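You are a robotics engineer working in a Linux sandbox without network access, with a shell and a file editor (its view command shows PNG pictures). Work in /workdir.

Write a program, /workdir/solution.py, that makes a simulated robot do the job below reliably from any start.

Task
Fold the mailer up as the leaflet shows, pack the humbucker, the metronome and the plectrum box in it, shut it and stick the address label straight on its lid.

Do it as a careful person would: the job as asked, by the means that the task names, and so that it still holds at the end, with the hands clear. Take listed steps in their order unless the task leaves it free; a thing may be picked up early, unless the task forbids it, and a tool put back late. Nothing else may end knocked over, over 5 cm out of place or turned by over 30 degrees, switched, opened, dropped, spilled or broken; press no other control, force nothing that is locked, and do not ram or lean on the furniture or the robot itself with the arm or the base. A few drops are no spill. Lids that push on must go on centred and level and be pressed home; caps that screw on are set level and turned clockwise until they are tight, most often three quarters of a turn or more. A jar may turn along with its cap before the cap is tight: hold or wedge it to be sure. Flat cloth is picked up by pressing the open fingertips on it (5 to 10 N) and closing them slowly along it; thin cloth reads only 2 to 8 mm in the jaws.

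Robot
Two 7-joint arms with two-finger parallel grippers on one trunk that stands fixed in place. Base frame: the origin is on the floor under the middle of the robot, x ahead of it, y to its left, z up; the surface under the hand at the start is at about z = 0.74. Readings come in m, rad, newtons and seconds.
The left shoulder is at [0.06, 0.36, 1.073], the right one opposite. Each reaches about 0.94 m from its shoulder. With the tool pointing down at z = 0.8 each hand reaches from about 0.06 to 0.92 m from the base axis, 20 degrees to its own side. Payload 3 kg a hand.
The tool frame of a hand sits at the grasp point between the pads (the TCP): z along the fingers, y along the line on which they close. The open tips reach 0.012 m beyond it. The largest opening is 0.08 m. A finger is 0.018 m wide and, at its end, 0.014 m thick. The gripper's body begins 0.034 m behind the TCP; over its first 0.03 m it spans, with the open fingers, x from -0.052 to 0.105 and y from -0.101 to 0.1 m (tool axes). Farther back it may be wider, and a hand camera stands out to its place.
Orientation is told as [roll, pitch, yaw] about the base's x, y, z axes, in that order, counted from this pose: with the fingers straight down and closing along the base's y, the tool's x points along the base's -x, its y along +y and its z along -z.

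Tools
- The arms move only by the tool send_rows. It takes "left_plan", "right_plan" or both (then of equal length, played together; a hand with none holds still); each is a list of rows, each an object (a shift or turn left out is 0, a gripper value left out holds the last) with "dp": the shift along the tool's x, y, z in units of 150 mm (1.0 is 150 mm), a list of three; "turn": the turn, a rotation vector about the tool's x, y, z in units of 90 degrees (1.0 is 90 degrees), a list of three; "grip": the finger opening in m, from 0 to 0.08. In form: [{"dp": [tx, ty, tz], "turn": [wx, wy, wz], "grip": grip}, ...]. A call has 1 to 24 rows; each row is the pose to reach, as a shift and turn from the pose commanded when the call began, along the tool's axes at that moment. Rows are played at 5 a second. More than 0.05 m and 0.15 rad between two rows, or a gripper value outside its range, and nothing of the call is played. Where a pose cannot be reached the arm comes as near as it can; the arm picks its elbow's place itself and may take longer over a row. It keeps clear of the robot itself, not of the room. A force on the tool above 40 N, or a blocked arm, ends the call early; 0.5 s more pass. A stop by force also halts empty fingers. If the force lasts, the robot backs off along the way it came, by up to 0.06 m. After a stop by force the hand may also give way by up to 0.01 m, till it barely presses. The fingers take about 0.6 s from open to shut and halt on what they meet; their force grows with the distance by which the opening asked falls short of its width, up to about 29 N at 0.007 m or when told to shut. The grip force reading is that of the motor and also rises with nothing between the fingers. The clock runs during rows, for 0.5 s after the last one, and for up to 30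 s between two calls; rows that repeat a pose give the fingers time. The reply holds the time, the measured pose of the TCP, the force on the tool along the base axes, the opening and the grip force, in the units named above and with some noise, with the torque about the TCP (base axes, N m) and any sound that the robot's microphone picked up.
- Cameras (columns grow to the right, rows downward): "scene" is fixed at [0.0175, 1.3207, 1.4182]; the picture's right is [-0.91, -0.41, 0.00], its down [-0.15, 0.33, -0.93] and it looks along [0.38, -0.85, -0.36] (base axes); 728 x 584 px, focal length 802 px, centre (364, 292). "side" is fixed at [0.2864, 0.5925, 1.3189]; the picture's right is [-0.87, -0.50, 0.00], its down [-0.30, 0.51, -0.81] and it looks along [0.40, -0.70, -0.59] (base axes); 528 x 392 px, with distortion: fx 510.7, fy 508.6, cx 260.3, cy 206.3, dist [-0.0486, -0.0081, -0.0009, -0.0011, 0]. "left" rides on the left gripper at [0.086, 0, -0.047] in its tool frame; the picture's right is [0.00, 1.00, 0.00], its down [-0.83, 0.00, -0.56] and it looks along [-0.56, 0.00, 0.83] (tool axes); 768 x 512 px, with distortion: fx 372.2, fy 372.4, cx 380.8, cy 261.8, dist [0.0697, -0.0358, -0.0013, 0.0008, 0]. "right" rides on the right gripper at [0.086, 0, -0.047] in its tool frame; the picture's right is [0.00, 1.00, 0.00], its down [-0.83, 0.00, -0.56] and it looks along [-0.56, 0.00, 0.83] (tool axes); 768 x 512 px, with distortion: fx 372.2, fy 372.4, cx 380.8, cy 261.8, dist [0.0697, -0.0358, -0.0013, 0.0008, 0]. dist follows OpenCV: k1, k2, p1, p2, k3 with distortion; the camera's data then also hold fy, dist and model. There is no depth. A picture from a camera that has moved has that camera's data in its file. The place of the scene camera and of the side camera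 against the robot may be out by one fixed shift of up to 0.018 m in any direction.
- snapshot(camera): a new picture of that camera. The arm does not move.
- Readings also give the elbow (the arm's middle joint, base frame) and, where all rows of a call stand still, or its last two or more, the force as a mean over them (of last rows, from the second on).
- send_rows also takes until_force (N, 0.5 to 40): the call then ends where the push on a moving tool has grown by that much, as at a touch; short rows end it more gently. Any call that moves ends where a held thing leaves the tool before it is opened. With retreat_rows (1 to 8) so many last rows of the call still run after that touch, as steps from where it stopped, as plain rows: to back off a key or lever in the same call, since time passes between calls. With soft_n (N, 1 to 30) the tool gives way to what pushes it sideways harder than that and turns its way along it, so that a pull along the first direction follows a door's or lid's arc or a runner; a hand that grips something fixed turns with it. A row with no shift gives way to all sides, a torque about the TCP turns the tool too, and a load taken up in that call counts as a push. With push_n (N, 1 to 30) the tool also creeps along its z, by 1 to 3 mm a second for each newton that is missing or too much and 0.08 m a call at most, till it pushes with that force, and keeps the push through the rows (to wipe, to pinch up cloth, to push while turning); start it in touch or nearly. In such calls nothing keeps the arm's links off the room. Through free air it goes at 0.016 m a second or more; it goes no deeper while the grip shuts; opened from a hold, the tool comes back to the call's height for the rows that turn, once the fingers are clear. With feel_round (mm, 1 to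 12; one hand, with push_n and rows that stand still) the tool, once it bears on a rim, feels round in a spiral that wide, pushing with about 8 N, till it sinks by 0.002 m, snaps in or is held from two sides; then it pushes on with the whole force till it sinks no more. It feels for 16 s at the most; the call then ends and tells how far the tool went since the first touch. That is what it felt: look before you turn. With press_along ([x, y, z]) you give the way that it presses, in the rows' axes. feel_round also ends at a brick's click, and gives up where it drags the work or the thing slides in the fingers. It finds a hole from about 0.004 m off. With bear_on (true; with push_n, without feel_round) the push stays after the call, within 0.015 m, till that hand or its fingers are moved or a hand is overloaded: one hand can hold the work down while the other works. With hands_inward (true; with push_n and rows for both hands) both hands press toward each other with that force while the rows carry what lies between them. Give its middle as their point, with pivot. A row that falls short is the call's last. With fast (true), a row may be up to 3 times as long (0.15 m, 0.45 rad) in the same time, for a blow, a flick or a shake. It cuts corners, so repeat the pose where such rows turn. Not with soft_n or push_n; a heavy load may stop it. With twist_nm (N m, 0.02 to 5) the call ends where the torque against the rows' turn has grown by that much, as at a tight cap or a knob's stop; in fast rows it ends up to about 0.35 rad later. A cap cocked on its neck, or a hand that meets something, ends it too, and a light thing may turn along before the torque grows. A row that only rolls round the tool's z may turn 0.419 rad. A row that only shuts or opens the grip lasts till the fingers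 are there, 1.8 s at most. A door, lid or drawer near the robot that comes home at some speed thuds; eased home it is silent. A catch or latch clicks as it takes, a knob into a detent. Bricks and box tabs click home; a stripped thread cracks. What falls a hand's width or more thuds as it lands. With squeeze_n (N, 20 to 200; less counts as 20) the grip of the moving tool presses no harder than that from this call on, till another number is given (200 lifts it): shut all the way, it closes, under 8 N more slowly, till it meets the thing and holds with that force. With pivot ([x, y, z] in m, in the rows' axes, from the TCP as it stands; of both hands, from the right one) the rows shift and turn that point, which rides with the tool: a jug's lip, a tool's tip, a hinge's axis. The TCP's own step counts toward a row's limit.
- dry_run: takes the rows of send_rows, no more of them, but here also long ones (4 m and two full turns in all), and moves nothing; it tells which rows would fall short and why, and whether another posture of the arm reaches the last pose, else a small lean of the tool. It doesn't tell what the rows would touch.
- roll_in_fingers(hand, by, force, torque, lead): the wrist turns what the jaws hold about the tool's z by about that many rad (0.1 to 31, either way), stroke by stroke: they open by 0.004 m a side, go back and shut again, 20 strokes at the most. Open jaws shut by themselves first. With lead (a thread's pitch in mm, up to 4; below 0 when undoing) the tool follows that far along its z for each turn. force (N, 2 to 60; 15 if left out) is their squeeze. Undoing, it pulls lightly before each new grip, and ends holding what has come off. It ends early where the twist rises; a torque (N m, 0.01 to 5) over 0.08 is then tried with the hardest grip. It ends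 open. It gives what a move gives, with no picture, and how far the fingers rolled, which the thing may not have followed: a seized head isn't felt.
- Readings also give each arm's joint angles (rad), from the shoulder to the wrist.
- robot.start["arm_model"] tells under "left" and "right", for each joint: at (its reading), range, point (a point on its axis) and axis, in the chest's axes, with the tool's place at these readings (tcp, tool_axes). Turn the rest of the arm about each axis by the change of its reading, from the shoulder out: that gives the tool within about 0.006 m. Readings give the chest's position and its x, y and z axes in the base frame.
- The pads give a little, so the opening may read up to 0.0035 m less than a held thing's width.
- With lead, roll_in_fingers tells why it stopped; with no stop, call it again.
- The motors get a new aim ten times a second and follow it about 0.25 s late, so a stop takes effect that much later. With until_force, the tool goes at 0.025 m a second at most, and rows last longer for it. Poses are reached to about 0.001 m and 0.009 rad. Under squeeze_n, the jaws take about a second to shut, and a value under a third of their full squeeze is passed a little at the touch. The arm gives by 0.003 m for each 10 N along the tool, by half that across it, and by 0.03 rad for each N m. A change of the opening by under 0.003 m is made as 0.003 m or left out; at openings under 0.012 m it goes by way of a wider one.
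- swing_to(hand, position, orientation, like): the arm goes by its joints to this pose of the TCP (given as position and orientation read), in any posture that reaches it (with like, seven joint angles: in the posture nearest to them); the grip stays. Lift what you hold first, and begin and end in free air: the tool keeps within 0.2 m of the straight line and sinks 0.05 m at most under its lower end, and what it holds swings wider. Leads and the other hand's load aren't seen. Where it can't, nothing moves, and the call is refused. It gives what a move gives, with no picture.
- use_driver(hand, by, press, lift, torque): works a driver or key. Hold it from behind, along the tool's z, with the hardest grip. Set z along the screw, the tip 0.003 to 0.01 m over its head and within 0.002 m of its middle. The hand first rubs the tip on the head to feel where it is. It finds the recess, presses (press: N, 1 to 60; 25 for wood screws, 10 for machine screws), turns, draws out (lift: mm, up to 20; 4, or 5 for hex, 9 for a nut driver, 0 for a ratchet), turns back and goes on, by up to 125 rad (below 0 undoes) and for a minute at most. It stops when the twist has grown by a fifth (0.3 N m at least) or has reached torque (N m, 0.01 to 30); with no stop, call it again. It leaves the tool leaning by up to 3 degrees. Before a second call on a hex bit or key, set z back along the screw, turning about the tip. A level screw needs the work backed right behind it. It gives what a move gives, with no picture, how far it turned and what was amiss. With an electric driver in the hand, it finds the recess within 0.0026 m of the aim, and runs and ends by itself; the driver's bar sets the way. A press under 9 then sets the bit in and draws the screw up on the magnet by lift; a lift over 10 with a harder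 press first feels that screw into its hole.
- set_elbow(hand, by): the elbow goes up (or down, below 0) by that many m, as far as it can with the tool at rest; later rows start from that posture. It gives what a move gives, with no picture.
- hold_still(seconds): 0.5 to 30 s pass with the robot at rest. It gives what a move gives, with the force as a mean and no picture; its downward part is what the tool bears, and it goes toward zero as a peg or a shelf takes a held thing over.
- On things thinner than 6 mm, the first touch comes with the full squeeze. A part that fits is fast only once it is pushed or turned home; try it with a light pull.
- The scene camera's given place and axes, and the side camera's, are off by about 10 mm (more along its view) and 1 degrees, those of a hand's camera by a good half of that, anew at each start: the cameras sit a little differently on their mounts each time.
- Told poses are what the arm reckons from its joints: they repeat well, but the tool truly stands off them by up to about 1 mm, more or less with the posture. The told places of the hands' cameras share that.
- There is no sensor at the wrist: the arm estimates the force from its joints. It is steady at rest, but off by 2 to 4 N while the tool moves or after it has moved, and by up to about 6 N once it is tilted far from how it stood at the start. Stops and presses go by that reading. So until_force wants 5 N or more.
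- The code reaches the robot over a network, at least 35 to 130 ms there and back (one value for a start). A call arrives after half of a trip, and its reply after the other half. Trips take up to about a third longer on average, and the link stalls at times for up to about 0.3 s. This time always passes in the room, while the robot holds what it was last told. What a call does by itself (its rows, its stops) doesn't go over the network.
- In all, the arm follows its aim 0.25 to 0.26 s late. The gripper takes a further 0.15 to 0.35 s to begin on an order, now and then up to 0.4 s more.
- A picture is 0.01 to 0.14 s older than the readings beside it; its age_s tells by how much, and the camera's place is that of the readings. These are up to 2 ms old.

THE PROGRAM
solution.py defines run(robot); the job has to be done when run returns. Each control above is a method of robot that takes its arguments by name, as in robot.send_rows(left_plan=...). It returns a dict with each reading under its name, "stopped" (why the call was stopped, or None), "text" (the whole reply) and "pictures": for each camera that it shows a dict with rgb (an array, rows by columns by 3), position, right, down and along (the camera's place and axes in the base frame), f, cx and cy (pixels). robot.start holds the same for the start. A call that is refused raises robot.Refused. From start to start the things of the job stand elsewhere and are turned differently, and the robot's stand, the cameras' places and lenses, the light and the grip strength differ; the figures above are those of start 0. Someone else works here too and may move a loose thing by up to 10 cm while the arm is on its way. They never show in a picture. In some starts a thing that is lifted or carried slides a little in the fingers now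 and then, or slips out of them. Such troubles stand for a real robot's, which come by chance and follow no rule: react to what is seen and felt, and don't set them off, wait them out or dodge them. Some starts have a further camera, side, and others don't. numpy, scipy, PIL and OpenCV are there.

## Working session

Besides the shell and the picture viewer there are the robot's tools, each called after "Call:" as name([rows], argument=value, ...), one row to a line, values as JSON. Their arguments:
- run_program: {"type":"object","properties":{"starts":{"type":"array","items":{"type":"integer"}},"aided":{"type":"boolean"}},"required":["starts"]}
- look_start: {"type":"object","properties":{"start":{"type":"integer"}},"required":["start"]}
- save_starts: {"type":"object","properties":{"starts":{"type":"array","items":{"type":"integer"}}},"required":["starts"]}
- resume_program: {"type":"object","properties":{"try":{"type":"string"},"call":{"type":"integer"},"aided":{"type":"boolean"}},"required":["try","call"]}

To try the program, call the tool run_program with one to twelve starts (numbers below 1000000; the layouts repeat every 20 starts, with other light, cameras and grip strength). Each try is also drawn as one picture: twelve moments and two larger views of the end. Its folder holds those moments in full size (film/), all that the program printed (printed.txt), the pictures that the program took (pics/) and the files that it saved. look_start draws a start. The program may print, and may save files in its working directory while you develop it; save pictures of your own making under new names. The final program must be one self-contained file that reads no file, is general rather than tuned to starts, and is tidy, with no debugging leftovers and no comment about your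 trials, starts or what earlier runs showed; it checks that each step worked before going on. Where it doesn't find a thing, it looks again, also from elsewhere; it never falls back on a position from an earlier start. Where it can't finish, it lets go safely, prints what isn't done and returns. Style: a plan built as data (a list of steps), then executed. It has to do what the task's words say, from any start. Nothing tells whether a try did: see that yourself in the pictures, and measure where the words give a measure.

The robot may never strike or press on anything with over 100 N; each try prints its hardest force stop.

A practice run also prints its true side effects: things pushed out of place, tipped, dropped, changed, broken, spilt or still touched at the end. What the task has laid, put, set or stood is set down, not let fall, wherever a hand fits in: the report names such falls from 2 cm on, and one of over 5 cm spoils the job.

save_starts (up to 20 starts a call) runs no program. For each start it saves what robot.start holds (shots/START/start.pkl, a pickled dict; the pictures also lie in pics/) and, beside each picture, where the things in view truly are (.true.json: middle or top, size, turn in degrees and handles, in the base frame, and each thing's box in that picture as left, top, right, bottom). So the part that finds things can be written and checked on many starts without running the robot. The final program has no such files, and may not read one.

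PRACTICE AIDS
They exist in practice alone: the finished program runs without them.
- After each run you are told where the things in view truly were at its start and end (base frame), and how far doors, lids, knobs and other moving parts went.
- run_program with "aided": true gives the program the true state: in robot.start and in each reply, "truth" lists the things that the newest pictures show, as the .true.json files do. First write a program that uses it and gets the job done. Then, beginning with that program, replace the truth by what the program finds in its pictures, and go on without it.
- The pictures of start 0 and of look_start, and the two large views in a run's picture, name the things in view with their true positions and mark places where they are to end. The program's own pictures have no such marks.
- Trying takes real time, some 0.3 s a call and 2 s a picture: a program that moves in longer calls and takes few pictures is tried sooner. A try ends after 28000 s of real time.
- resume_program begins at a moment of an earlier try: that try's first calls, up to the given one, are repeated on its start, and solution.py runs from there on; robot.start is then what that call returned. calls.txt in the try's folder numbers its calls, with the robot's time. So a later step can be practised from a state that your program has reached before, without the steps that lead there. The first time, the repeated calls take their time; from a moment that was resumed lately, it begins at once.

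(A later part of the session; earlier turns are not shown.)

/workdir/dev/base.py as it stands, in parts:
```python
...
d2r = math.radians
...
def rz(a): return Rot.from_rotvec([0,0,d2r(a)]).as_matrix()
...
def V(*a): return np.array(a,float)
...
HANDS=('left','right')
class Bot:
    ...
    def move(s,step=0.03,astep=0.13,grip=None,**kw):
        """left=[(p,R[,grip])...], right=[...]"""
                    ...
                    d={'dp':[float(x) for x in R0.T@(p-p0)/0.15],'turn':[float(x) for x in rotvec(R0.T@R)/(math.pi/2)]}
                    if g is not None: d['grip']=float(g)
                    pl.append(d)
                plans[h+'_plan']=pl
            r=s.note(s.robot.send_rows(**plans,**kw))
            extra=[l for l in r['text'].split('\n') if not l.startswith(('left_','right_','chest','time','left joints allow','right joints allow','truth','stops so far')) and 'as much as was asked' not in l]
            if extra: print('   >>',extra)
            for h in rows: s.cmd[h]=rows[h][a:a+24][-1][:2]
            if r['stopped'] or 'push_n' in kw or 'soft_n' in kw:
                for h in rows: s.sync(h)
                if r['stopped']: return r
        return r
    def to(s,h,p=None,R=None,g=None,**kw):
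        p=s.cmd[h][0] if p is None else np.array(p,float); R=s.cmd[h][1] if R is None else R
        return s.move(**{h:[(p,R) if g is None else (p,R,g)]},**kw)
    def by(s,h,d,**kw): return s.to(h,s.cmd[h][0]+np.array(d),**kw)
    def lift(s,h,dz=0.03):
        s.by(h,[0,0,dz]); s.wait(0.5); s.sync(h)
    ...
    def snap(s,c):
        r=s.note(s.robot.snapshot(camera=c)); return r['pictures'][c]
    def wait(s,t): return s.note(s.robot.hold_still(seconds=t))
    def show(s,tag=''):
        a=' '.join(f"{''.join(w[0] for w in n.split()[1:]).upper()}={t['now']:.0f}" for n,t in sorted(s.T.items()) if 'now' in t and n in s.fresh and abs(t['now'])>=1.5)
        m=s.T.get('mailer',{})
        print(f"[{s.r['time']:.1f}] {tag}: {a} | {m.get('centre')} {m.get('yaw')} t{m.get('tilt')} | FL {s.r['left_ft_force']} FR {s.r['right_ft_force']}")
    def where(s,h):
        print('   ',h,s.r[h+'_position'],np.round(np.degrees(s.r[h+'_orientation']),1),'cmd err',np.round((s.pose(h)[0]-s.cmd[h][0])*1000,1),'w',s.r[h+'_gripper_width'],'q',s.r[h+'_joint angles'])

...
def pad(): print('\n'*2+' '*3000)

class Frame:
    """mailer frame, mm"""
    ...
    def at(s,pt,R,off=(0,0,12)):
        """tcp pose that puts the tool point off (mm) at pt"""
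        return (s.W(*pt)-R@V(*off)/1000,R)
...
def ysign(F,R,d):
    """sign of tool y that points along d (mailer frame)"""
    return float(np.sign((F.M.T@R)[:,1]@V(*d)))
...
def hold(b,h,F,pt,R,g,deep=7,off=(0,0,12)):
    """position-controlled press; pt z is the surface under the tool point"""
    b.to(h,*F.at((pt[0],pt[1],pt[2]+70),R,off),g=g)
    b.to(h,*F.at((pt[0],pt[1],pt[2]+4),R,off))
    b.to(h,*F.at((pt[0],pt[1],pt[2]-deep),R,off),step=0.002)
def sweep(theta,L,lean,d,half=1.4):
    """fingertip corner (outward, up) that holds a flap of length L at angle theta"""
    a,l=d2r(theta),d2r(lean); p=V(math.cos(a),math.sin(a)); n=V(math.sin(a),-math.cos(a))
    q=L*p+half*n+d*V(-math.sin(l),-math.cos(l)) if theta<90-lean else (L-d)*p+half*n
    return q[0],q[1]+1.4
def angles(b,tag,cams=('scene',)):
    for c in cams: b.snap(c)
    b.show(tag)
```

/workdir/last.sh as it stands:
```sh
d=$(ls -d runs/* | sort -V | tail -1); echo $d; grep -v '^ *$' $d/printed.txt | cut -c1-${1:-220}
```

```bash
cd /workdir && for r in runs/00[5-9]* runs/01[0-6]*; do echo "== $r"; grep -v '^ *$' $r/printed.txt | grep -v '>>' | cut -c1-150 | head -60; done | grep -v "^    left\|^    right" | head -230
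```

```text
== runs/005_start1
[10.4] touch: BW=0 FW=0 LOW=-0 L=-0 RBE=0 RFE=0 RIW=-0 RLW=-0 ROW=0 RWT=-0 | [0.521, -0.018, 0.741] -91.0 t0 | FL [0.3, 2.1, 0.6] FR [-0.4, 1.5, 0.6]
[11.2] press: BW=0 FW=0 LOW=-0 L=-0 RBE=0 RFE=0 RIW=-0 RLW=0 ROW=0 RWT=-0 | [0.521, -0.018, 0.741] -91.0 t0 | FL [0.4, 2.0, 0.6] FR [-3.3, 0.8, 13.8]
[18.8] under: BW=0 FW=0 LFE=-0 LOW=0 LWT=0 RBE=0 RFE=0 RIW=-0 ROW=0 RWT=-0 | [0.521, -0.018, 0.741] -92.0 t0 | FL [-3.2, -0.3, -0.9] FR [-5.1, 0.9, 19
[21.8] at 20: BW=0 FW=12 LFE=-0 LOW=0 RBE=3 RFE=2 RIW=-0 RLW=2 ROW=3 RWT=-0 | [0.523, -0.017, 0.746] -92.0 t3 | FL [-3.3, 3.1, -4.0] FR [-2.7, -0.2, 2
[23.4] hold: BW=0 FW=12 LFE=-0 LOW=0 RBE=3 RFE=2 RIW=-0 RLW=2 ROW=3 RWT=-0 | [0.523, -0.018, 0.746] -92.0 t3 | FL [-2.3, 3.1, -4.4] FR [-2.4, -0.2, 21
[27.1] release: BW=0 FW=1 LFE=-0 LOW=0 RBE=1 RFE=1 RIW=-0 RLW=1 ROW=1 RWT=-0 | [0.523, -0.017, 0.741] -92.0 t0 | FL [-0.4, 1.7, 1.1] FR [-0.9, 0.9, 20
[30.6] wait: BW=0 FW=1 LFE=-0 LOW=0 RBE=1 RFE=1 RIW=-0 RLW=1 ROW=1 RWT=-0 | [0.523, -0.017, 0.741] -92.0 t0 | FL [-0.4, 1.9, 1.1] FR [-0.7, 0.8, 20.0]
[33.6] at 45: BW=1 FW=22 LFE=-0 LOW=0 RBE=5 RFE=3 RIW=-0 RLW=3 ROW=5 RWT=-0 | [0.531, -0.018, 0.75] -95.0 t5 | FL [-7.1, 4.8, -2.4] FR [5.1, 1.7, 19.5
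[35.1] hold: BW=1 FW=22 LFE=-0 LOW=0 RBE=5 RFE=3 RIW=-0 RLW=3 ROW=5 RWT=-0 | [0.531, -0.018, 0.75] -95.0 t5 | FL [-6.9, 4.6, -2.4] FR [5.0, 1.7, 19.5]
[38.8] release: BW=0 FW=7 LFE=0 LOW=1 RBE=1 RFE=1 RIW=0 RLW=1 ROW=1 RWT=0 | [0.529, -0.018, 0.741] -95.0 t0 | FL [0.7, 1.2, 0.3] FR [3.0, 1.2, 20.0]
[42.4] wait: BW=0 FW=7 LFE=0 LOW=1 RBE=1 RFE=1 RIW=0 RLW=1 ROW=1 RWT=0 | [0.529, -0.018, 0.741] -95.0 t0 | FL [0.7, 1.4, 0.3] FR [2.6, 1.1, 20.1]
[45.3] at 70: BW=0 FW=7 LFE=0 LOW=1 LWT=0 RBE=1 RFE=1 RIW=0 ROW=1 RWT=0 | [0.529, -0.018, 0.741] -95.0 t0 | FL [1.1, 2.6, 1.4] FR [2.2, 0.6, 20.7]
[46.9] hold: BW=0 FW=7 LFE=0 LOW=1 LWT=0 RBE=1 RFE=1 RIW=0 ROW=1 RWT=0 | [0.529, -0.018, 0.741] -95.0 t0 | FL [0.9, 2.5, 1.4] FR [2.6, 0.9, 20.2]
[50.6] release: BW=0 FW=7 LFE=0 LOW=1 RBE=1 RFE=1 RIW=0 RLW=1 ROW=1 RWT=0 | [0.529, -0.018, 0.741] -95.0 t0 | FL [-0.7, 0.6, 1.8] FR [2.2, 0.9, 20.6]
[54.1] wait: BW=0 FW=7 LFE=0 LOW=1 RBE=1 RFE=1 RIW=0 RLW=1 ROW=1 RWT=0 | [0.529, -0.018, 0.741] -95.0 t0 | FL [-0.5, 0.6, 1.9] FR [2.3, 0.9, 20.4]
[57.1] at 90: BW=0 FW=7 LFE=0 LOW=1 LWT=0 RBE=1 RFE=1 RIW=0 ROW=1 RWT=0 | [0.529, -0.018, 0.741] -95.0 t0 | FL [-2.0, 1.9, -1.4] FR [2.2, 0.7, 20.3]
[58.6] hold: BW=0 FW=7 LFE=0 LOW=1 LWT=0 RBE=1 RFE=1 RIW=0 ROW=1 RWT=0 | [0.529, -0.018, 0.741] -95.0 t0 | FL [-2.2, 2.0, -1.6] FR [2.3, 0.8, 20.5]
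[62.3] release: BW=0 FW=7 LFE=0 LOW=1 RBE=1 RFE=1 RIW=0 RLW=1 ROW=1 RWT=0 | [0.529, -0.018, 0.741] -95.0 t0 | FL [-0.6, 2.3, 1.3] FR [1.9, 1.1, 20.5]
[65.9] wait: BW=0 FW=7 LFE=0 LOW=1 RBE=1 RFE=1 RIW=0 RLW=1 ROW=1 RWT=0 | [0.529, -0.018, 0.741] -95.0 t0 | FL [-0.6, 2.3, 1.2] FR [2.1, 1.0, 20.6]
[68.8] at 110: BW=0 FW=7 LFE=0 LOW=1 LWT=0 RBE=1 RFE=1 RIW=0 ROW=1 RWT=0 | [0.529, -0.018, 0.741] -95.0 t0 | FL [0.7, 4.0, 1.5] FR [2.2, 1.3, 20.0]
[70.3] hold: BW=0 FW=7 LFE=0 LOW=1 LWT=0 RBE=1 RFE=1 RIW=0 ROW=1 RWT=0 | [0.529, -0.018, 0.741] -95.0 t0 | FL [0.8, 4.1, 1.3] FR [2.0, 1.1, 20.7]
[74.1] release: BW=0 FW=7 LFE=0 LOW=1 RBE=1 RFE=1 RIW=0 RLW=1 ROW=0 RWT=0 | [0.529, -0.018, 0.741] -95.0 t0 | FL [1.5, 4.6, 0.8] FR [1.7, 0.9, 20.8]
[77.6] wait: BW=0 FW=7 LFE=0 LOW=1 RBE=1 RFE=1 RIW=0 RLW=1 ROW=0 RWT=0 | [0.529, -0.018, 0.741] -95.0 t0 | FL [1.4, 4.4, 0.8] FR [2.1, 0.9, 20.6]
[80.6] at 130: BW=0 FW=7 LFE=0 LOW=1 LWT=0 RBE=1 RFE=1 RIW=0 ROW=0 RWT=0 | [0.529, -0.018, 0.741] -95.0 t0 | FL [0.0, 3.1, 1.1] FR [1.3, 1.2, 21.2]
[82.1] hold: BW=0 FW=7 LFE=0 LOW=1 LWT=0 RBE=1 RFE=1 RIW=0 ROW=0 RWT=0 | [0.529, -0.018, 0.741] -95.0 t0 | FL [0.1, 3.3, 1.2] FR [1.8, 1.0, 20.8]
[85.8] release: BW=0 FW=7 LFE=0 LOW=1 RBE=1 RFE=1 RIW=0 RLW=1 ROW=0 RWT=0 | [0.529, -0.018, 0.741] -95.0 t0 | FL [-0.7, 1.9, -0.4] FR [1.8, 1.3, 20.5]
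[89.4] wait: BW=0 FW=7 LFE=0 LOW=1 RBE=1 RFE=1 RIW=0 RLW=1 ROW=0 RWT=0 | [0.529, -0.018, 0.741] -95.0 t0 | FL [-0.6, 1.9, -0.2] FR [1.5, 0.7, 20.7]
[109.9] wait: BW=0 FW=7 LFE=0 LOW=1 RBE=1 RFE=1 RIW=0 RLW=1 ROW=0 RWT=0 | [0.529, -0.018, 0.741] -95.0 t0 | FL [-1.0, 2.1, -0.1] FR [1.1, 0.8, 20.9]
== runs/006_start1
[9.8] touch: BW=0 FW=0 LFE=0 LOW=0 L=-0 RBE=0 RFE=0 RIW=-0 ROW=0 RWT=-0 | [0.521, -0.018, 0.741] -91.0 t0 | FL [0.9, 0.3, -0.7] FR [-0.2, 1.2, 1.2]
[10.6] press: BW=0 FW=0 LFE=0 LOW=0 L=0 RBE=0 RFE=0 RIW=-0 ROW=0 RWT=-0 | [0.521, -0.018, 0.741] -92.0 t0 | FL [0.8, 0.2, -0.6] FR [1.8, 0.7, 12.3]
[16.7] under: BW=0 FW=1 LFE=0 LOW=0 LWT=-0 RBE=0 RFE=0 RIW=-0 ROW=0 RWT=-0 | [0.521, -0.018, 0.741] -92.0 t0 | FL [-1.3, 2.9, -0.7] FR [3.5, -1.4, 22.
[19.7] at 20: BW=0 FW=24 LFE=0 LOW=0 LWT=-0 RBE=0 RFE=0 RIW=-0 ROW=0 RWT=-0 | [0.521, -0.018, 0.741] -92.0 t0 | FL [-5.2, 1.9, -4.1] FR [3.7, -1.6, 21
[23.5] release: BW=0 FW=9 LFE=0 LOW=0 LWT=-0 RBE=0 RFE=0 RIW=-0 ROW=0 RWT=-0 | [0.521, -0.017, 0.741] -92.0 t0 | FL [-1.8, 1.8, -0.3] FR [3.5, -1.4, 2
[26.4] at 45: BW=0 FW=43 LFE=0 LOW=0 LWT=-0 RBE=0 RFE=0 RIW=-0 ROW=0 RWT=-0 | [0.521, -0.017, 0.741] -92.0 t0 | FL [-4.3, 1.6, -3.3] FR [3.6, -1.4, 21
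[30.1] release: BW=0 FW=19 LFE=0 LOW=0 LWT=-0 RBE=0 RFE=0 RIW=-0 ROW=0 RWT=-0 | [0.521, -0.017, 0.741] -92.0 t0 | FL [-2.1, 1.1, 1.9] FR [3.3, -1.1, 2
[33.1] at 70: BW=0 FW=67 LFE=0 LOW=0 LWT=-0 RBE=0 RFE=0 RIW=-0 ROW=0 RWT=-0 | [0.521, -0.017, 0.741] -92.0 t0 | FL [-3.8, 3.1, -2.8] FR [3.6, -1.2, 21
[36.8] release: BW=0 FW=32 LFE=0 LOW=0 LWT=-0 RBE=0 RFE=0 RIW=-0 ROW=0 RWT=-0 | [0.521, -0.017, 0.741] -92.0 t0 | FL [-1.1, 1.9, -0.1] FR [3.8, -0.9, 
[39.8] at 90: BW=0 FW=87 LFE=0 LOW=0 LWT=-0 RBE=0 RFE=0 RIW=-0 ROW=0 RWT=-0 | [0.521, -0.017, 0.741] -92.0 t0 | FL [-5.5, 2.0, 0.1] FR [3.4, -0.7, 21.
[43.5] release: BW=0 FW=42 LFE=0 LOW=0 LWT=-0 RBE=0 RFE=0 RIW=-0 ROW=0 RWT=-0 | [0.521, -0.017, 0.741] -92.0 t0 | FL [-0.4, 2.7, 0.9] FR [3.3, -0.8, 2
[54.0] wait: BW=0 FW=42 LFE=0 LOW=0 LWT=-0 RBE=0 RFE=0 RIW=-0 ROW=0 RWT=-0 | [0.52, -0.017, 0.741] -92.0 t0 | FL [-0.5, 2.7, 0.8] FR [2.9, -0.7, 21.8]
[61.0] free: BW=0 FW=42 LFE=0 LOW=0 L=-0 RBE=0 RFE=0 RIW=-0 ROW=0 RWT=-0 | [0.519, -0.017, 0.742] -92.0 t0 | FL [-0.2, 2.6, 0.2] FR [0.6, 0.9, -0.4]
[66.5] gripped: BW=0 FW=57 LFE=0 LOW=0 LWT=-0 RBE=0 RFE=0 RIW=-0 ROW=0 RWT=-0 | [0.515, -0.016, 0.741] -92.0 t0 | FL [0.3, 1.5, 1.0] FR [1.4, -0.5, 9.
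[70.5] at 90: BW=0 FW=90 LFE=0 LOW=0 LWT=-0 RBE=0 RFE=0 RIW=-0 ROW=0 RWT=-0 | [0.514, -0.016, 0.741] -92.0 t0 | FL [0.5, 1.4, 0.9] FR [-1.8, -1.7, 12.
[-0.23, -0.2, -0.21]
[73.5] release: BW=0 FW=48 LFE=0 LOW=-0 LWT=-0 RBE=0 RFE=0 RIW=-0 ROW=0 RWT=-0 | [0.531, -0.016, 0.742] -90.0 t0 | FL [0.6, 1.8, 0.0] FR [1.0, 0.1, 0.
[76.9] gripped: BW=0 FW=58 LFE=0 LOW=0 LWT=-0 RBE=0 RFE=0 RIW=-0 ROW=0 RWT=-0 | [0.526, -0.016, 0.741] -91.0 t0 | FL [-0.2, 2.3, 1.5] FR [0.7, -1.2, 8
[81.0] at 105: BW=0 FW=106 LBE=0 LFE=0 LOW=0 RBE=0 RFE=0 RIW=-0 ROW=0 RWT=-0 | [0.527, -0.016, 0.741] -90.0 t0 | FL [-0.2, 2.3, 1.4] FR [-3.8, -1.4, 1
[-0.09, -0.18, -0.03]
[84.1] release: BW=0 FW=58 LFE=0 LOW=0 LWT=0 RBE=0 RFE=0 RIW=0 ROW=-0 RWT=0 | [0.543, -0.015, 0.742] -89.0 t0 | FL [-0.1, 1.8, 0.9] FR [-0.3, 0.0, 0.2
[87.7] gripped: BW=-0 FW=58 LFE=0 LOW=0 LWT=0 RBE=0 RFE=0 RIW=0 ROW=0 RWT=0 | [0.539, -0.015, 0.741] -89.0 t0 | FL [-0.5, 1.9, 1.1] FR [3.2, -2.4, 8.0
[91.8] at 120: BW=0 FW=121 LBE=0 LFE=0 LOW=0 RBE=0 RFE=0 RIW=0 ROW=0 RWT=0 | [0.54, -0.015, 0.741] -89.0 t0 | FL [-0.6, 2.1, 0.9] FR [-2.9, -0.6, 7.9]
[0.14, -0.1, 0.05]
[94.7] release: BW=0 FW=67 LFE=0 LOW=1 LWT=-0 RBE=0 RFE=0 RIW=-0 ROW=1 RWT=-0 | [0.57, -0.012, 0.742] -87.0 t0 | FL [0.1, 1.8, 1.1] FR [0.9, -0.1, -0.
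[98.7] gripped: BW=-0 FW=66 LFE=0 LOW=0 LWT=-0 RBE=0 RFE=0 RIW=-0 ROW=0 RWT=-0 | [0.563, -0.012, 0.742] -87.0 t0 | FL [0.9, 1.9, 0.9] FR [1.0, -0.2, 4
[103.1] at 127: BW=0 FW=126 LBE=1 LFE=0 LOW=0 RBE=0 RFE=0 RIW=-0 ROW=0 RWT=-0 | [0.57, -0.011, 0.742] -87.0 t0 | FL [-1.2, 2.2, 1.9] FR [1.6, 0.0, 2.3
[0.18, -0.28, -0.08]
[105.2] release: BW=0 FW=71 LBE=1 LFE=0 LOW=1 RBE=0 RFE=0 RIW=-0 ROW=1 RWT=-0 | [0.594, -0.007, 0.741] -84.0 t0 | FL [-1.6, 1.6, 1.5] FR [0.4, 2.4, -0
[109.2] gripped: BW=0 FW=71 LFE=0 LOW=1 LWT=0 RBE=0 RFE=0 RIW=-0 ROW=1 RWT=-0 | [0.593, -0.008, 0.741] -84.0 t0 | FL [-1.5, 1.1, 1.5] FR [-0.5, 0.0, 1
[113.2] at 127: BW=0 FW=127 LBE=1 LFE=0 LOW=1 RBE=0 RFE=0 RIW=-0 ROW=0 RWT=-0 | [0.595, -0.008, 0.741] -85.0 t0 | FL [-1.2, 1.4, 1.6] FR [-0.3, -1.1, 
[0.18, -0.29, 0.05]
[119.8] release: BW=0 FW=73 LBE=1 LFE=0 LOW=1 RBE=1 RFE=0 RIW=-0 ROW=1 RWT=-0 | [0.614, -0.004, 0.742] -82.0 t0 | FL [-0.5, 1.9, 1.1] FR [-0.1, 1.0, 0
[130.4] wait: BW=0 FW=73 LBE=1 LFE=0 LOW=1 RBE=1 RFE=0 RIW=-0 ROW=1 RWT=-0 | [0.614, -0.004, 0.742] -82.0 t0 | FL [-0.4, 2.1, 1.1] FR [0.2, 0.8, 0.6]
[160.9] wait: BW=0 FW=73 LBE=1 LFE=0 LOW=1 RBE=1 RFE=0 RIW=-0 ROW=1 RWT=-0 | [0.614, -0.004, 0.742] -82.0 t0 | FL [-0.6, 2.1, 0.9] FR [-0.1, 0.8, 0.3]
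== runs/007_start1
[10.2] press:  | [0.521, -0.017, 0.741] -91.0 t0 | FL [0.9, 0.2, -0.1] FR [-8.1, -5.4, 24.0]
[19.6] edge:  | [0.522, -0.029, 0.742] -91.0 t0 | FL [-1.8, 0.6, 0.6] FR [-0.2, -0.1, -0.2]
-211.0538972237033
[20.3] a 0:  | [0.522, -0.029, 0.741] -91.0 t0 | FL [-1.5, 1.3, 0.0] FR [-0.1, 0.1, -0.2]
[21.2] a 3:  | [0.522, -0.029, 0.741] -91.0 t0 | FL [0.1, 1.0, 0.2] FR [-0.1, 0.1, -0.2]
[22.1] a 6:  | [0.522, -0.029, 0.741] -91.0 t0 | FL [1.2, 1.1, 0.4] FR [0.0, 0.0, -0.3]
[23.3] a 10:  | [0.522, -0.029, 0.741] -91.0 t0 | FL [0.3, 1.8, -0.4] FR [-0.2, 0.2, -0.3]
[24.6] a 15:  | [0.522, -0.029, 0.741] -91.0 t0 | FL [-0.4, 1.4, 0.2] FR [0.0, 0.1, -0.1]
[26.1] a 20:  | [0.522, -0.029, 0.742] -91.0 t0 | FL [-0.1, -0.4, 0.2] FR [-0.2, 0.2, -0.2]
[28.0] a 30:  | [0.522, -0.029, 0.741] -91.0 t0 | FL [-0.5, 1.9, 1.1] FR [-0.1, 0.4, -0.3]
[30.0] a 40:  | [0.522, -0.029, 0.741] -91.0 t0 | FL [-1.9, 0.0, 1.0] FR [0.0, 0.2, -0.3]
[31.0] off:  | [0.522, -0.029, 0.741] -91.0 t0 | FL [1.2, 1.2, 1.6] FR [0.9, 0.5, -0.2]
[40.7] press:  | [0.522, -0.029, 0.741] -91.0 t0 | FL [0.2, 0.1, 0.6] FR [5.3, -3.8, 29.5]
[46.8] edge:  | [0.522, -0.029, 0.741] -92.0 t0 | FL [0.8, 1.5, -0.6] FR [4.9, -3.9, 32.0]
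-113.93740778896694
[47.8] a 0:  | [0.522, -0.029, 0.741] -92.0 t0 | FL [-3.1, 1.4, -1.7] FR [5.1, -4.1, 32.4]
[48.5] a 3: FW=2 | [0.522, -0.029, 0.741] -92.0 t0 | FL [-2.1, 1.6, -1.4] FR [5.1, -3.7, 32.1]
[49.2] a 6:  | [0.522, -0.029, 0.741] -92.0 t0 | FL [0.9, 0.7, 0.7] FR [4.6, -4.0, 32.7]
[50.2] a 10:  | [0.522, -0.029, 0.741] -92.0 t0 | FL [0.4, 0.4, 0.9] FR [4.5, -3.8, 33.0]
[51.1] a 15:  | [0.522, -0.029, 0.741] -92.0 t0 | FL [0.3, 1.8, 0.2] FR [4.6, -3.8, 32.5]
[52.0] a 20:  | [0.522, -0.029, 0.741] -92.0 t0 | FL [1.1, 1.5, 0.3] FR [4.4, -4.0, 32.6]
[53.2] a 30:  | [0.522, -0.029, 0.741] -92.0 t0 | FL [0.7, 1.8, 1.0] FR [4.1, -4.3, 33.0]
[54.3] a 40:  | [0.522, -0.029, 0.741] -92.0 t0 | FL [-0.8, 1.3, 2.1] FR [4.2, -4.1, 33.0]
[55.5] a 50:  | [0.522, -0.029, 0.741] -92.0 t0 | FL [-1.0, 2.0, 0.2] FR [4.4, -3.9, 32.7]
[56.6] a 60:  | [0.522, -0.029, 0.741] -92.0 t0 | FL [-2.6, 0.9, 0.0] FR [4.4, -3.8, 32.7]
== runs/008_start1
[50.3 -0.5 15.1]
[11.0] press:  | [0.521, -0.018, 0.741] -91.0 t0 | FL [-0.2, -0.7, 0.1] FR [-8.1, -4.8, 25.1]
[50.2 -0.4 14.7]
tip [-216.1944   27.6361    0.9666]
[20.3] u -211:  | [0.521, -0.017, 0.741] -91.0 t0 | FL [0.4, -0.6, 0.6] FR [-7.1, -4.3, 25.0]
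[-172.1   28.5   14.8] [49.9 -0.  14.7]
[21.2] u -209:  | [0.521, -0.017, 0.741] -91.0 t0 | FL [1.2, 1.3, 0.7] FR [-7.0, -4.5, 24.6]
[-170.7   27.6   15. ] [49.9 -0.  14.7]
[22.2] u -207:  | [0.521, -0.017, 0.741] -91.0 t0 | FL [1.8, 5.1, 1.0] FR [-6.8, -4.5, 24.6]
[-170.5   27.8   14.8] [49.9  0.1 14.8]
[23.1] u -205:  | [0.521, -0.017, 0.741] -91.0 t0 | FL [1.4, 9.9, 1.1] FR [-6.7, -4.6, 24.7]
[-170.3   28.1   14.5] [49.9  0.1 14.8]
[23.8] a 1:  | [0.522, -0.017, 0.741] -91.0 t0 | FL [1.4, 9.2, 0.5] FR [-6.3, -4.9, 24.3]
[-170.2   28.3   16.2] [49.9  0.2 14.8]
[24.6] a 2: LOW=2 | [0.522, -0.017, 0.741] -92.0 t0 | FL [0.6, 8.7, 0.2] FR [-6.5, -4.9, 24.4]
[-170.1   28.4   18.1] [50.   0.2 14.8]
[25.3] a 3: LOW=2 | [0.522, -0.017, 0.741] -92.0 t0 | FL [-0.2, 9.1, 0.3] FR [-5.9, -4.7, 24.6]
[-169.9   28.6   19.9] [50.   0.3 14.8]
[26.2] a 6: LIW=6 LWT=6 | [0.522, -0.017, 0.741] -92.0 t0 | FL [0.1, 9.6, 1.1] FR [-5.8, -4.7, 23.6]
[-169.1   28.7   25.4] [50.   0.3 14.8]
[27.4] a 10: LIW=10 LWT=10 | [0.522, -0.017, 0.741] -92.0 t0 | FL [1.1, 9.2, 1.4] FR [-5.9, -4.9, 24.4]
[-166.9   28.9   33.1] [50.1  0.4 14.8]
[28.7] a 15: LIW=13 LOW=2 LWT=14 | [0.522, -0.017, 0.741] -92.0 t0 | FL [1.1, 9.3, 2.2] FR [-5.9, -5.0, 24.5]
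[-163.8   29.1   42.4] [50.1  0.4 14.8]
[30.1] a 20: LIW=15 LOW=4 LWT=19 | [0.522, -0.018, 0.741] -92.0 t0 | FL [-0.5, 6.6, 2.5] FR [-5.8, -5.0, 24.7]
[-159.3   28.8   51.7] [50.1  0.4 14.8]
[32.0] a 30: LIW=-2 LWT=3 | [0.522, -0.017, 0.741] -92.0 t0 | FL [0.0, 1.6, -1.6] FR [-5.4, -4.6, 24.0]
[-149.2   28.    66.6] [50.1  0.5 14.8]
[32.9] off: LIW=-2 LWT=3 | [0.522, -0.017, 0.741] -92.0 t0 | FL [2.0, 2.6, -0.6] FR [-5.6, -3.9, 23.8]
[[ 1. -0.  0.]
 [-0. -1.  0.]
 [ 0.  0. -1.]]
tip [ 40.2116 -27.8719   3.0231]
[46.5] pressed: LWT=3 | [0.522, -0.018, 0.741] -92.0 t0 | FL [-0.4, 0.5, 1.6] FR [-1.9, -2.1, 9.5]
[47.8] closed: LWT=3 | [0.526, -0.016, 0.741] -91.0 t0 | FL [-0.1, 0.6, 1.8] FR [-2.6, -0.1, 10.0]
0.0727 0.8
[48.8] roll 2: LWT=3 | [0.526, -0.016, 0.741] -91.0 t0 | FL [0.2, 0.7, 2.1] FR [-2.0, -0.9, 10.3]
0.072 0.0
[49.7] roll 5: LWT=3 | [0.526, -0.016, 0.741] -91.0 t0 | FL [0.4, 0.9, 2.0] FR [-1.4, -1.6, 11.5]
0.0718 0.0
[50.6] roll 10: LWT=3 | [0.526, -0.016, 0.741] -91.0 t0 | FL [0.0, 0.7, 2.1] FR [-1.6, -0.1, 11.0]
0.0683 0.1
[51.6] roll 15: LWT=3 | [0.526, -0.016, 0.741] -91.0 t0 | FL [-0.2, 0.7, 1.8] FR [-3.0, -0.8, 12.6]
0.0672 0.1
[52.5] roll 20: LWT=3 | [0.526, -0.016, 0.741] -91.0 t0 | FL [0.4, 0.7, 1.4] FR [-3.6, -3.3, 16.2]
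0.067 0.0
[53.4] roll 25: LWT=3 | [0.526, -0.016, 0.741] -91.0 t0 | FL [0.9, 0.9, 2.1] FR [-3.9, -2.3, 21.6]
0.0664 0.1
[54.4] roll 30: LWT=3 | [0.526, -0.016, 0.741] -91.0 t0 | FL [0.3, 0.6, 2.6] FR [-5.0, -3.0, 24.5]
0.0655 0.0
== runs/009_start1
[ 0.  39.5 15. ]
[10.1] press:  | [0.521, -0.018, 0.741] -91.0 t0 | FL [0.2, 0.0, 0.2] FR [-2.8, -2.0, 7.1]
[12.6] drag x40:  | [0.54, -0.017, 0.742] -91.0 t0 | FL [-0.7, 0.7, 0.3] FR [-1.4, -0.2, 3.1]
[14.8] drag y-30:  | [0.542, -0.022, 0.742] -91.0 t0 | FL [-0.8, 0.6, 0.1] FR [-2.5, 1.6, 7.1]
[17.7] turn -20:  | [0.544, -0.02, 0.741] -94.0 t0 | FL [-0.7, 0.5, 0.3] FR [0.6, 0.2, 7.8]
[20.6] turn back:  | [0.543, -0.022, 0.742] -91.0 t0 | FL [-0.8, 0.3, 0.1] FR [0.0, -0.8, 8.5]
[29.7] press:  | [0.543, -0.022, 0.741] -91.0 t0 | FL [-0.4, 0.5, -0.1] FR [6.8, -1.9, 28.5]
[38.6] v -104:  | [0.542, -0.022, 0.741] -91.0 t0 | FL [-5.7, 2.4, 2.1] FR [5.8, -2.2, 30.8]
[-74.7 -65.4  14.5]
[39.5] v -102:  | [0.543, -0.022, 0.741] -91.0 t0 | FL [-10.3, 2.8, 1.9] FR [6.2, -2.0, 30.6]
[-74.8 -65.   14.4]
[40.5] v -100:  | [0.543, -0.022, 0.741] -92.0 t0 | FL [-12.8, 4.9, 3.3] FR [6.6, -2.1, 30.5]
[-75.  -64.3  14.2]
[41.4] a 3:  | [0.543, -0.022, 0.741] -92.0 t0 | FL [-10.1, 3.5, -0.6] FR [5.9, -2.0, 31.0]
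[42.3] a 6: FW=4 | [0.543, -0.022, 0.741] -92.0 t0 | FL [-9.3, 3.2, -0.5] FR [6.1, -2.2, 30.6]
[43.3] a 10: FW=6 | [0.544, -0.022, 0.741] -92.0 t0 | FL [-10.5, 2.9, -1.1] FR [6.4, -1.8, 30.7]
[44.4] a 15: FW=10 | [0.544, -0.022, 0.741] -92.0 t0 | FL [-11.0, 5.0, -2.0] FR [6.3, -1.9, 30.9]
[45.5] a 20: FW=7 | [0.544, -0.022, 0.741] -92.0 t0 | FL [-5.0, 3.1, -1.9] FR [6.9, -1.0, 30.6]
[47.1] a 30:  | [0.544, -0.022, 0.741] -92.0 t0 | FL [-0.2, 1.7, -0.2] FR [6.2, -1.7, 31.1]
[48.6] a 40:  | [0.544, -0.022, 0.741] -92.0 t0 | FL [0.2, 2.7, 0.8] FR [7.1, -1.6, 30.9]
[49.5] a 50:  | [0.544, -0.022, 0.741] -92.0 t0 | FL [0.0, 2.8, 1.0] FR [6.9, -1.5, 31.0]
[50.5] a 60:  | [0.544, -0.022, 0.741] -92.0 t0 | FL [-0.1, 2.9, 1.0] FR [6.8, -1.5, 31.0]
[51.4] a 70:  | [0.544, -0.022, 0.741] -92.0 t0 | FL [-0.3, 3.1, 1.1] FR [6.9, -1.5, 31.0]
[52.3] a 80:  | [0.544, -0.022, 0.741] -92.0 t0 | FL [-0.3, 3.0, 0.8] FR [6.8, -1.5, 30.9]
[53.3] a 90:  | [0.544, -0.022, 0.741] -92.0 t0 | FL [-0.3, 2.8, 0.8] FR [6.7, -1.5, 30.9]
[55.9] off:  | [0.544, -0.022, 0.741] -92.0 t0 | FL [-0.4, 1.6, 1.0] FR [6.7, -1.7, 31.4]
[70.2] press:  | [0.54, -0.022, 0.742] -92.0 t0 | FL [0.0, 2.0, 0.4] FR [-7.8, -1.4, 29.3]
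[81.4] at 120:  | [0.541, -0.022, 0.742] -92.0 t0 | FL [-1.7, 1.6, 1.1] FR [-7.8, -1.4, 29.3]
[86.7] release:  | [0.541, -0.022, 0.742] -92.0 t0 | FL [0.7, 1.6, 0.9] FR [-7.6, -0.9, 29.6]
[92.8] at 140:  | [0.541, -0.022, 0.742] -92.0 t0 | FL [-0.2, 2.2, -0.6] FR [-7.4, -1.3, 29.6]
[98.1] release:  | [0.541, -0.022, 0.742] -92.0 t0 | FL [1.4, 0.1, 1.0] FR [-7.1, -1.2, 30.1]
[134.0] held 140:  | [0.541, -0.022, 0.742] -92.0 t0 | FL [-0.4, -0.2, 0.7] FR [-6.2, -1.1, 29.1]
[139.3] release:  | [0.541, -0.022, 0.742] -92.0 t0 | FL [0.4, 2.7, 0.5] FR [-6.2, -1.1, 28.8]
[144.8] at 150:  | [0.541, -0.022, 0.742] -92.0 t0 | FL [-0.2, -0.1, 1.1] FR [-5.9, -1.1, 28.9]
[150.2] release:  | [0.541, -0.022, 0.742] -92.0 t0 | FL [-0.8, 0.8, 0.9] FR [-5.7, -0.8, 28.7]
[155.5] at 160:  | [0.541, -0.022, 0.742] -92.0 t0 | FL [-1.6, 1.5, -1.2] FR [-5.5, -0.8, 28.5]
[160.8] release:  | [0.541, -0.022, 0.742] -92.0 t0 | FL [-0.8, 0.9, -0.6] FR [-6.0, -0.9, 29.7]
[166.2] at 170:  | [0.541, -0.022, 0.742] -92.0 t0 | FL [0.8, 1.0, 1.7] FR [-5.3, -0.8, 28.8]
[171.5] release:  | [0.541, -0.022, 0.742] -92.0 t0 | FL [-1.8, 1.1, 1.4] FR [-5.7, -0.8, 29.5]
[176.9] at 177:  | [0.541, -0.022, 0.742] -92.0 t0 | FL [-2.7, 0.2, 2.3] FR [-5.2, -0.9, 29.1]
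[182.2] release:  | [0.541, -0.022, 0.742] -92.0 t0 | FL [0.0, 1.1, 1.7] FR [-4.4, -0.7, 27.9]
[212.7] wait:  | [0.542, -0.022, 0.742] -92.0 t0 | FL [-0.3, 1.0, 1.7] FR [-4.3, -0.6, 28.1]
== runs/010_start1
vert open 3 touch z 0.755 F [-2.2 -2.1  7.7]
    (0, -0.02, 0) hand [  0.4 -19.5  -0.1] blank [ 1. -5.  0.] -91.0 F [-0.9  2.6  6.2]
    (0, 0.02, 0) hand [-0.1 18.8  0.2] blank [1. 6. 0.] -91.0 F [-0.2 -1.9  7.1]
    (-0.02, 0, 0) hand [-0.5  0.   0. ] blank [-1.  0.  0.] -91.0 F [-1.4  1.1  1.3]
    (0.02, 0, 0) hand [20.5 -0.1  0.1] blank [2. 0. 1.] -91.0 F [-0.8 -1.9 -1.9]
vert open 7 touch z 0.7549 F [-6.2 -2.4 16.1]
    (0, -0.02, 0) hand [  0.3 -16.5   0. ] blank [ 1. -8.  0.] -91.0 F [-1.   5.6 15.1]
    (0, 0.02, 0) hand [0.7 1.5 0.3] blank [0. 2. 0.] -91.0 F [1.3 1.  2.1]
    (-0.02, 0, 0) hand [-18.9   0.    0. ] blank [-1.  0.  0.] -91.0 F [0.1 1.3 1.7]
    (0.02, 0, 0) hand [19.5 -0.6  0. ] blank [1. 0. 0.] -91.0 F [-1.1 -1.   1.9]
vert shut 4 touch z 0.7549 F [-2.9 -1.4  9.4]
    (0, -0.02, 0) hand [  0.2 -18.3   0.3] blank [  2. -11.   0.] -91.0 F [-1.   4.7  9.8]
    (0, 0.02, 0) hand [-0.6 12.5 -0.2] blank [0. 8. 0.] -91.0 F [ 0.3 -0.5  3.7]
    (-0.02, 0, 0) hand [-19.    0.3   0.5] blank [-1.  0.  1.] -91.0 F [ 0.2 -0.3  1.6]
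    (0.02, 0, 0) hand [19.9 -0.5 -0.4] blank [ 1.  0. -1.] -91.0 F [1.1 0.2 1.6]
pitch+25 4 touch z 0.7575 F [-4.5 -1.9  9.6]
    (0, -0.02, 0) hand [  0.8 -18.1   0.3] blank [  1. -12.   0.] -91.0 F [-0.6  4.7  7.2]
    (0, 0.02, 0) hand [ 1.2 16.6 -0.5] blank [ 0. 12.  0.] -91.0 F [ 0.6 -3.5 10.2]
    (-0.02, 0, 0) hand [-19.6   1.8   0.3] blank [-16.   2.   0.] -91.0 F [ 5.1 -0.8  9.8]
    (0.02, 0, 0) hand [16.2  1.1 -0.1] blank [14.  1.  0.] -91.0 F [-0.1  0.7  2. ]
pitch-12 4 touch z 0.7565 F [-1.7 -1.9 10.6]
    (0, -0.02, 0) hand [ -0.1 -17.3   0. ] blank [  1. -10.   0.] -91.0 F [0.4 5.3 7.9]
    (0, 0.02, 0) hand [ 0.8 15.9  0. ] blank [ 1. 10.  0.] -91.0 F [ 0.7 -2.7 12. ]
    (-0.02, 0, 0) hand [-18.4   2.3  -0.1] blank [-16.   1.   0.] -91.0 F [5.3 0.4 9.8]
    (0.02, 0, 0) hand [16.4  0.3  0.1] blank [15.  1.  0.] -91.0 F [-5.1  1.6 11.8]
roll 15 shut 4 touch z 0.7571 F [-4.2 -2.9 10. ]
    (0, -0.02, 0) hand [ -0.3 -18.   -0.1] blank [  0. -13.   0.] -90.0 F [-3.1  2.1  8.6]
    (0, 0.02, 0) hand [ 0.3 16.7  0.1] blank [ 2. 12.  0.] -90.0 F [-1.3 -5.5  8.6]
    (-0.02, 0, 0) hand [-18.3   1.4  -0.1] blank [-12.   2.   0.] -90.0 F [ 3.2 -2.5  9.1]
    (0.02, 0, 0) hand [16.5  0.3 -0.1] blank [13.  1.  0.] -90.0 F [-6.1 -1.2 11.1]
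== runs/011_start1
[20.0] a -20:  | [0.521, -0.018, 0.741] -92.0 t0 | FL [-1.1, 0.2, 0.5] FR [3.9, -2.2, 25.9]
[21.3] a -10: FW=5 | [0.521, -0.018, 0.741] -92.0 t0 | FL [-2.2, 1.1, -1.3] FR [4.1, -2.2, 25.7]
[22.4] a 0: FW=12 | [0.521, -0.018, 0.741] -92.0 t0 | FL [-1.3, 0.7, -2.8] FR [4.1, -2.3, 25.6]
[23.6] a 10: FW=19 | [0.521, -0.017, 0.741] -92.0 t0 | FL [-3.8, 2.3, -3.5] FR [4.4, -1.7, 25.4]
[24.7] a 20: FW=27 | [0.521, -0.017, 0.741] -92.0 t0 | FL [-4.7, 2.1, -3.6] FR [4.7, -2.0, 25.2]
[25.8] a 30: FW=35 | [0.521, -0.017, 0.741] -92.0 t0 | FL [-4.1, 0.5, -3.2] FR [4.7, -1.7, 25.5]
[27.2] a 45: FW=47 | [0.521, -0.017, 0.741] -92.0 t0 | FL [-4.2, 1.4, -1.5] FR [4.7, -1.7, 25.2]
[28.5] a 60: FW=58 | [0.521, -0.017, 0.741] -92.0 t0 | FL [-4.8, 3.0, -0.2] FR [4.6, -1.7, 25.3]
[30.0] a 80: FW=77 | [0.521, -0.017, 0.741] -92.0 t0 | FL [-7.3, 1.2, 0.8] FR [4.9, -1.0, 25.3]
[32.6] off: FW=36 | [0.521, -0.017, 0.741] -92.0 t0 | FL [0.8, 1.8, -0.8] FR [4.9, -1.6, 25.5]
[46.5] press: FW=36 | [0.52, -0.018, 0.742] -92.0 t0 | FL [0.7, 2.3, 0.1] FR [-7.0, -3.3, 31.3]
[57.6] at 100 0: FW=94 | [0.521, -0.018, 0.741] -92.0 t0 | FL [-7.6, 2.0, 0.3] FR [-5.5, -4.7, 30.7]
[62.9]     release: FW=47 | [0.521, -0.018, 0.742] -92.0 t0 | FL [0.3, 0.6, 2.4] FR [-5.6, -4.7, 30.4]
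```

```bash
cd /workdir && python3 - <<'E'
s=open('dev/base.py').read()
s=s.replace("""            if r['stopped'] or 'push_n' in kw or 'soft_n' in kw:""","""            if 'out of reach' in r['text'] or (r['stopped'] and 'until_force' not in kw and 'twist_nm' not in kw):
                for h in HANDS: s.where(h)
                s.snap('scene'); s.show('abort'); pad(); raise SystemExit
            if r['stopped'] or 'push_n' in kw or 'soft_n' in kw:""")
open('dev/base.py','w').write(s)
E
cat > dev/e12.py <<'E'
def run(robot):
    try: run_(robot)
    except SystemExit: pass
def run_(robot):
    b=Bot(robot); t0=time.time()
    F=Frame(V(0.485,-0.0198,0.74),rz(-89.2))
    b.by('left',[0,0.05,0.1])
    b.lift('right',0.03)
    Rr=F.R(-90,30,90)
    hold(b,'right',F,(60,-15,2.8),Rr,0.07,off=(-9,0,12),deep=10); b.show('held'); b.where('right')
    R=F.R(-90,30,-90); off=(-9,0,12)
    def fw(a,lean,R,u=-65):
        s,z=sweep(a,53,lean,13); return F.at((u,-51.5-s,z),R,off)
    b.to('left',*F.at((-200,-130,90),R,off),g=0)
    b.to('left',*F.at((-65,-125,-14),R,off)); b.to('left',*fw(-8,30,R))
    b.move(left=[fw(a,30,R) for a in np.linspace(0,80,12)]); b.show('fw 80')
    b.move(left=[fw(a,30,R) for a in np.linspace(65,20,5)]); b.by('left',[-0.02,0.08,0.06]); b.show('fw off')
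    b.lift('right',0.1); b.show('free')
    Rr=F.R(0,10,0)
    hold(b,'right',F,(185,10,2.8),Rr,0.04,off=(9,0,12),deep=9); b.show('held'); b.where('right')
    R=F.R(-90)
    b.to('left',*F.at((-35,-110,70),R,off),g=0.03); b.to('left',*fw(25,0,R,-35))
    for T in [0,10,20,30]:
        b.move(left=[fw(a,0,R,-35) for a in np.linspace(30 if T==0 else 65,143,12)])
        if T: b.wait(T)
        b.show(f'fw top {T}')
        b.move(left=[fw(a,0,R,-35) for a in np.linspace(135,60,6)]); b.show('   rest')
    b.by('left',[-0.01,0,0.08])
    R=F.R(-100,55,170); s=ysign(F,R,(-1,0,0)); pad_=(0,s*40,12)
    def arc(a,r,d): 
        return (51.5+r*math.cos(d2r(a))+d*math.sin(d2r(a)),1.4+r*math.sin(d2r(a))-d*math.cos(d2r(a)))
    b.to('left',*F.at((-170,60,150),R,pad_),g=0.08); b.to('left',*F.at((-150,*arc(20,170,13)),R,pad_))
    b.to('left',*F.at((-64,*arc(20,170,13)),R,pad_))
    for T in [0,30,30]:
        b.move(left=[F.at((-66,*arc(a,170,13)),R,pad_) for a in np.linspace(30 if T==0 else 70,148,16)])
        if T: b.wait(T)
        angles(b,f'bw top {T}')
        b.move(left=[F.at((-66,*arc(a,170,13)),R,pad_) for a in np.linspace(140,62,10)]); angles(b,'   rest')
    b.by('left',[0,0.1,0.03]); b.lift('right',0.1); angles(b,'end')
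    print('real',time.time()-t0)
    pad()
E
cat dev/base.py dev/e12.py > solution.py
```

```text
(no output)
```

Call:
resume_program(try="016_start1", call=45, aided=true)

```text
start 1: the program ran to its end; ended at 263 s after 52 calls; force stops 0; side effects: none; picture: runs/018_start1/film.png
truly, at the start (base frame, m): mailer middle [0.521, -0.018, 0.741], turned -91.0 degrees; humbucker middle [0.586, 0.333, 0.75], turned 125.0 degrees; mailer inside top [0.525, -0.018, 0.743], turned -91.0 degrees; metronome middle [0.635, 0.217, 0.749], turned 26.0 degrees; plectrum box middle [0.737, 0.342, 0.749], turned 141.0 degrees; address label middle [0.647, -0.33, 0.816], turned -109.0 degrees; power lead middle [0.575, 0.472, 0.742]; power plug middle [0.687, 0.451, 0.745], turned 90.0 degrees; power plug middle [0.687, 0.493, 0.745], turned 90.0 degrees; patch lead middle [0.573, 0.558, 0.743]; patch plug middle [0.694, 0.537, 0.746], turned 90.0 degrees; mailer right back ear middle [0.594, -0.137, 0.741], turned to 0.0 degrees (shut 90.0, open 0.0); mailer right wall top middle [0.517, -0.172, 0.741], turned to 0.0 degrees (shut 90.0, open 0.0); mailer right inner wall middle [0.516, -0.201, 0.741], turned to 0.0 degrees (shut 90.0, open 0.0); mailer right lid wing middle [0.673, -0.128, 0.741], turned to 0.0 degrees (shut 90.0, open 0.0); patch plug middle [0.694, 0.579, 0.746], turned 90.0 degrees
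truly, at the end (base frame, m): mailer middle [0.545, -0.03, 0.742], turned -107.0 degrees; humbucker middle [0.586, 0.333, 0.75], turned 125.0 degrees; mailer inside top [0.548, -0.031, 0.743], turned -107.0 degrees; metronome middle [0.682, 0.126, 0.749], turned 25.0 degrees; plectrum box middle [0.737, 0.342, 0.749], turned 141.0 degrees; address label middle [0.647, -0.33, 0.816], turned -109.0 degrees; mailer right inner wall middle [0.492, -0.206, 0.742], turned to 0.4 degrees (shut 90.0, open 0.0); mailer right wall top middle [0.5, -0.179, 0.742], turned to -0.5 degrees (shut 90.0, open 0.0); mailer right outer wall middle [0.509, -0.15, 0.742], turned to 0.1 degrees (shut 90.0, open 0.0); mailer right back ear middle [0.582, -0.164, 0.751], turned to 0.3 degrees (shut 90.0, open 0.0); mailer right front ear middle [0.44, -0.121, 0.753], turned to 0.1 degrees (shut 90.0, open 0.0); mailer right lid wing middle [0.655, -0.174, 0.782], turned to 0.0 degrees (shut 90.0, open 0.0); mailer back wall middle [0.617, -0.052, 0.752], turned to 22.7 degrees (shut 90.0, open 0.0); mailer front wall middle [0.473, -0.009, 0.753], turned to 26.2 degrees (shut 90.0, open 0.0); mailer left inner wall middle [0.597, 0.146, 0.742], turned to -0.1 degrees (shut 90.0, open 0.0); mailer left wall top middle [0.589, 0.118, 0.742], turned to 0.0 degrees (shut 90.0, open 0.0)
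truly, parts that move: mailer right back ear turns from 90 (shut) to 0 (open) degrees: 0 at the start, 0 to 0.3 on the way, 0.3 at the end; mailer right wall top turns from 90 (shut) to 0 (open) degrees: 0 at the start, -0.5 to 0.1 on the way, -0.5 at the end; mailer right inner wall turns from 90 (shut) to 0 (open) degrees: 0 at the start, 0 to 0.5 on the way, 0.4 at the end; mailer right lid wing turns from 90 (shut) to 0 (open) degrees: 0 at the start, 0 to 0 on the way, 0 at the end; mailer right outer wall turns from 90 (shut) to 0 (open) degrees: 0.1 at the start, 0 to 0.1 on the way, 0.1 at the end; mailer front wall turns from 90 (shut) to 0 (open) degrees: -1.5 at the start, -1.5 to 70.5 on the way, 26.2 at the end; mailer right front ear turns from 90 (shut) to 0 (open) degrees: 0.1 at the start, 0.1 to 0.1 on the way, 0.1 at the end; mailer left lid wing turns from 90 (shut) to 0 (open) degrees: 0 at the start, 0 to 0 on the way, 0 at the end
```

```bash
cd /workdir && ./last.sh
```

```text
runs/018_start1
[66.7] held: BW=25 FW=-2 | [0.485, -0.02, 0.741] -89.0 t0 | FL [0.1, 1.9, 0.4] FR [-9.9, -4.4, 29.3]
    right [0.4696, -0.0801, 0.7575] [ 0.  30.2  0.8] cmd err [ 0.6 -0.1  9.8] w 0.0699 q [0.243, 0.663, 0.283, 2.012, 0.084, 0.956, 0.431]
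[76.2] fw 80: BW=25 FW=70 | [0.489, -0.019, 0.741] -90.0 t0 | FL [-5.5, 1.4, 0.2] FR [-2.5, 0.3, 26.7]
[79.3] fw off: BW=25 FW=33 | [0.489, -0.019, 0.741] -90.0 t0 | FL [0.6, 0.5, 0.1] FR [-4.4, -1.0, 29.3]
[81.6] free: BW=24 FW=33 | [0.488, -0.019, 0.742] -90.0 t0 | FL [-0.4, 0.6, 0.1] FR [-0.5, -0.3, 0.2]
[87.8] held:  | [0.488, -0.019, 0.742] -90.0 t0 | FL [0.3, 0.5, -0.3] FR [-7.3, -2.3, 21.7]
    right [0.4971, -0.1982, 0.756] [ 0.  -9.5 90.6] cmd err [-0.4 -0.3  8.8] w 0.0399 q [-0.122, 0.506, 0.38, 2.487, -0.124, 0.148, -1.248]
[94.2] fw top 0: FW=47 | [0.543, -0.03, 0.741] -106.0 t0 | FL [-4.5, 7.1, 3.2] FR [2.5, -3.7, 18.8]
[96.7]    rest: BW=23 FW=34 | [0.543, -0.03, 0.742] -106.0 t0 | FL [-0.8, 1.9, -1.6] FR [2.4, -3.4, 18.9]
[110.1] fw top 10: FW=31 | [0.546, -0.031, 0.741] -107.0 t0 | FL [-3.3, 3.1, 3.2] FR [2.4, -3.3, 18.7]
[111.9]    rest: BW=23 FW=31 | [0.545, -0.03, 0.742] -107.0 t0 | FL [-0.5, 2.0, 1.4] FR [2.2, -3.1, 18.9]
[135.4] fw top 20: FW=26 | [0.545, -0.03, 0.742] -107.0 t0 | FL [-0.6, 2.0, 0.2] FR [1.6, -3.1, 18.9]
[137.1]    rest: BW=23 FW=26 | [0.545, -0.03, 0.742] -107.0 t0 | FL [-0.2, 2.1, 0.2] FR [1.5, -3.2, 19.0]
[170.6] fw top 30: FW=26 | [0.545, -0.03, 0.741] -107.0 t0 | FL [0.6, 1.8, 1.9] FR [1.2, -2.9, 19.2]
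[172.3]    rest: BW=23 FW=26 | [0.545, -0.03, 0.742] -107.0 t0 | FL [0.5, 0.9, 0.1] FR [1.3, -2.6, 19.2]
[182.4] bw top 0: BW=23 FW=26 | [0.545, -0.03, 0.741] -107.0 t0 | FL [-0.8, 1.3, 1.0] FR [0.6, -2.8, 19.7]
[185.0]    rest: BW=23 | [0.545, -0.03, 0.742] -107.0 t0 | FL [0.6, -0.7, 0.5] FR [0.4, -3.1, 20.2]
[219.3] bw top 30: BW=23 FW=26 | [0.545, -0.03, 0.741] -107.0 t0 | FL [-1.1, 1.8, 1.3] FR [0.5, -2.8, 19.1]
[221.9]    rest: BW=23 | [0.545, -0.03, 0.742] -107.0 t0 | FL [0.3, 1.0, -0.2] FR [-0.2, -2.8, 20.5]
[256.2] bw top 30: BW=23 FW=26 | [0.545, -0.03, 0.741] -107.0 t0 | FL [-0.1, 0.8, -1.7] FR [0.1, -2.5, 19.6]
[258.8]    rest: BW=23 | [0.545, -0.03, 0.742] -107.0 t0 | FL [0.2, -0.1, 1.1] FR [-0.3, -2.8, 20.4]
[262.6] end: BW=23 FW=26 | [0.545, -0.03, 0.742] -107.0 t0 | FL [-1.5, 0.7, 0.8] FR [-0.9, -0.5, 0.2]
real 319.35549664497375
```

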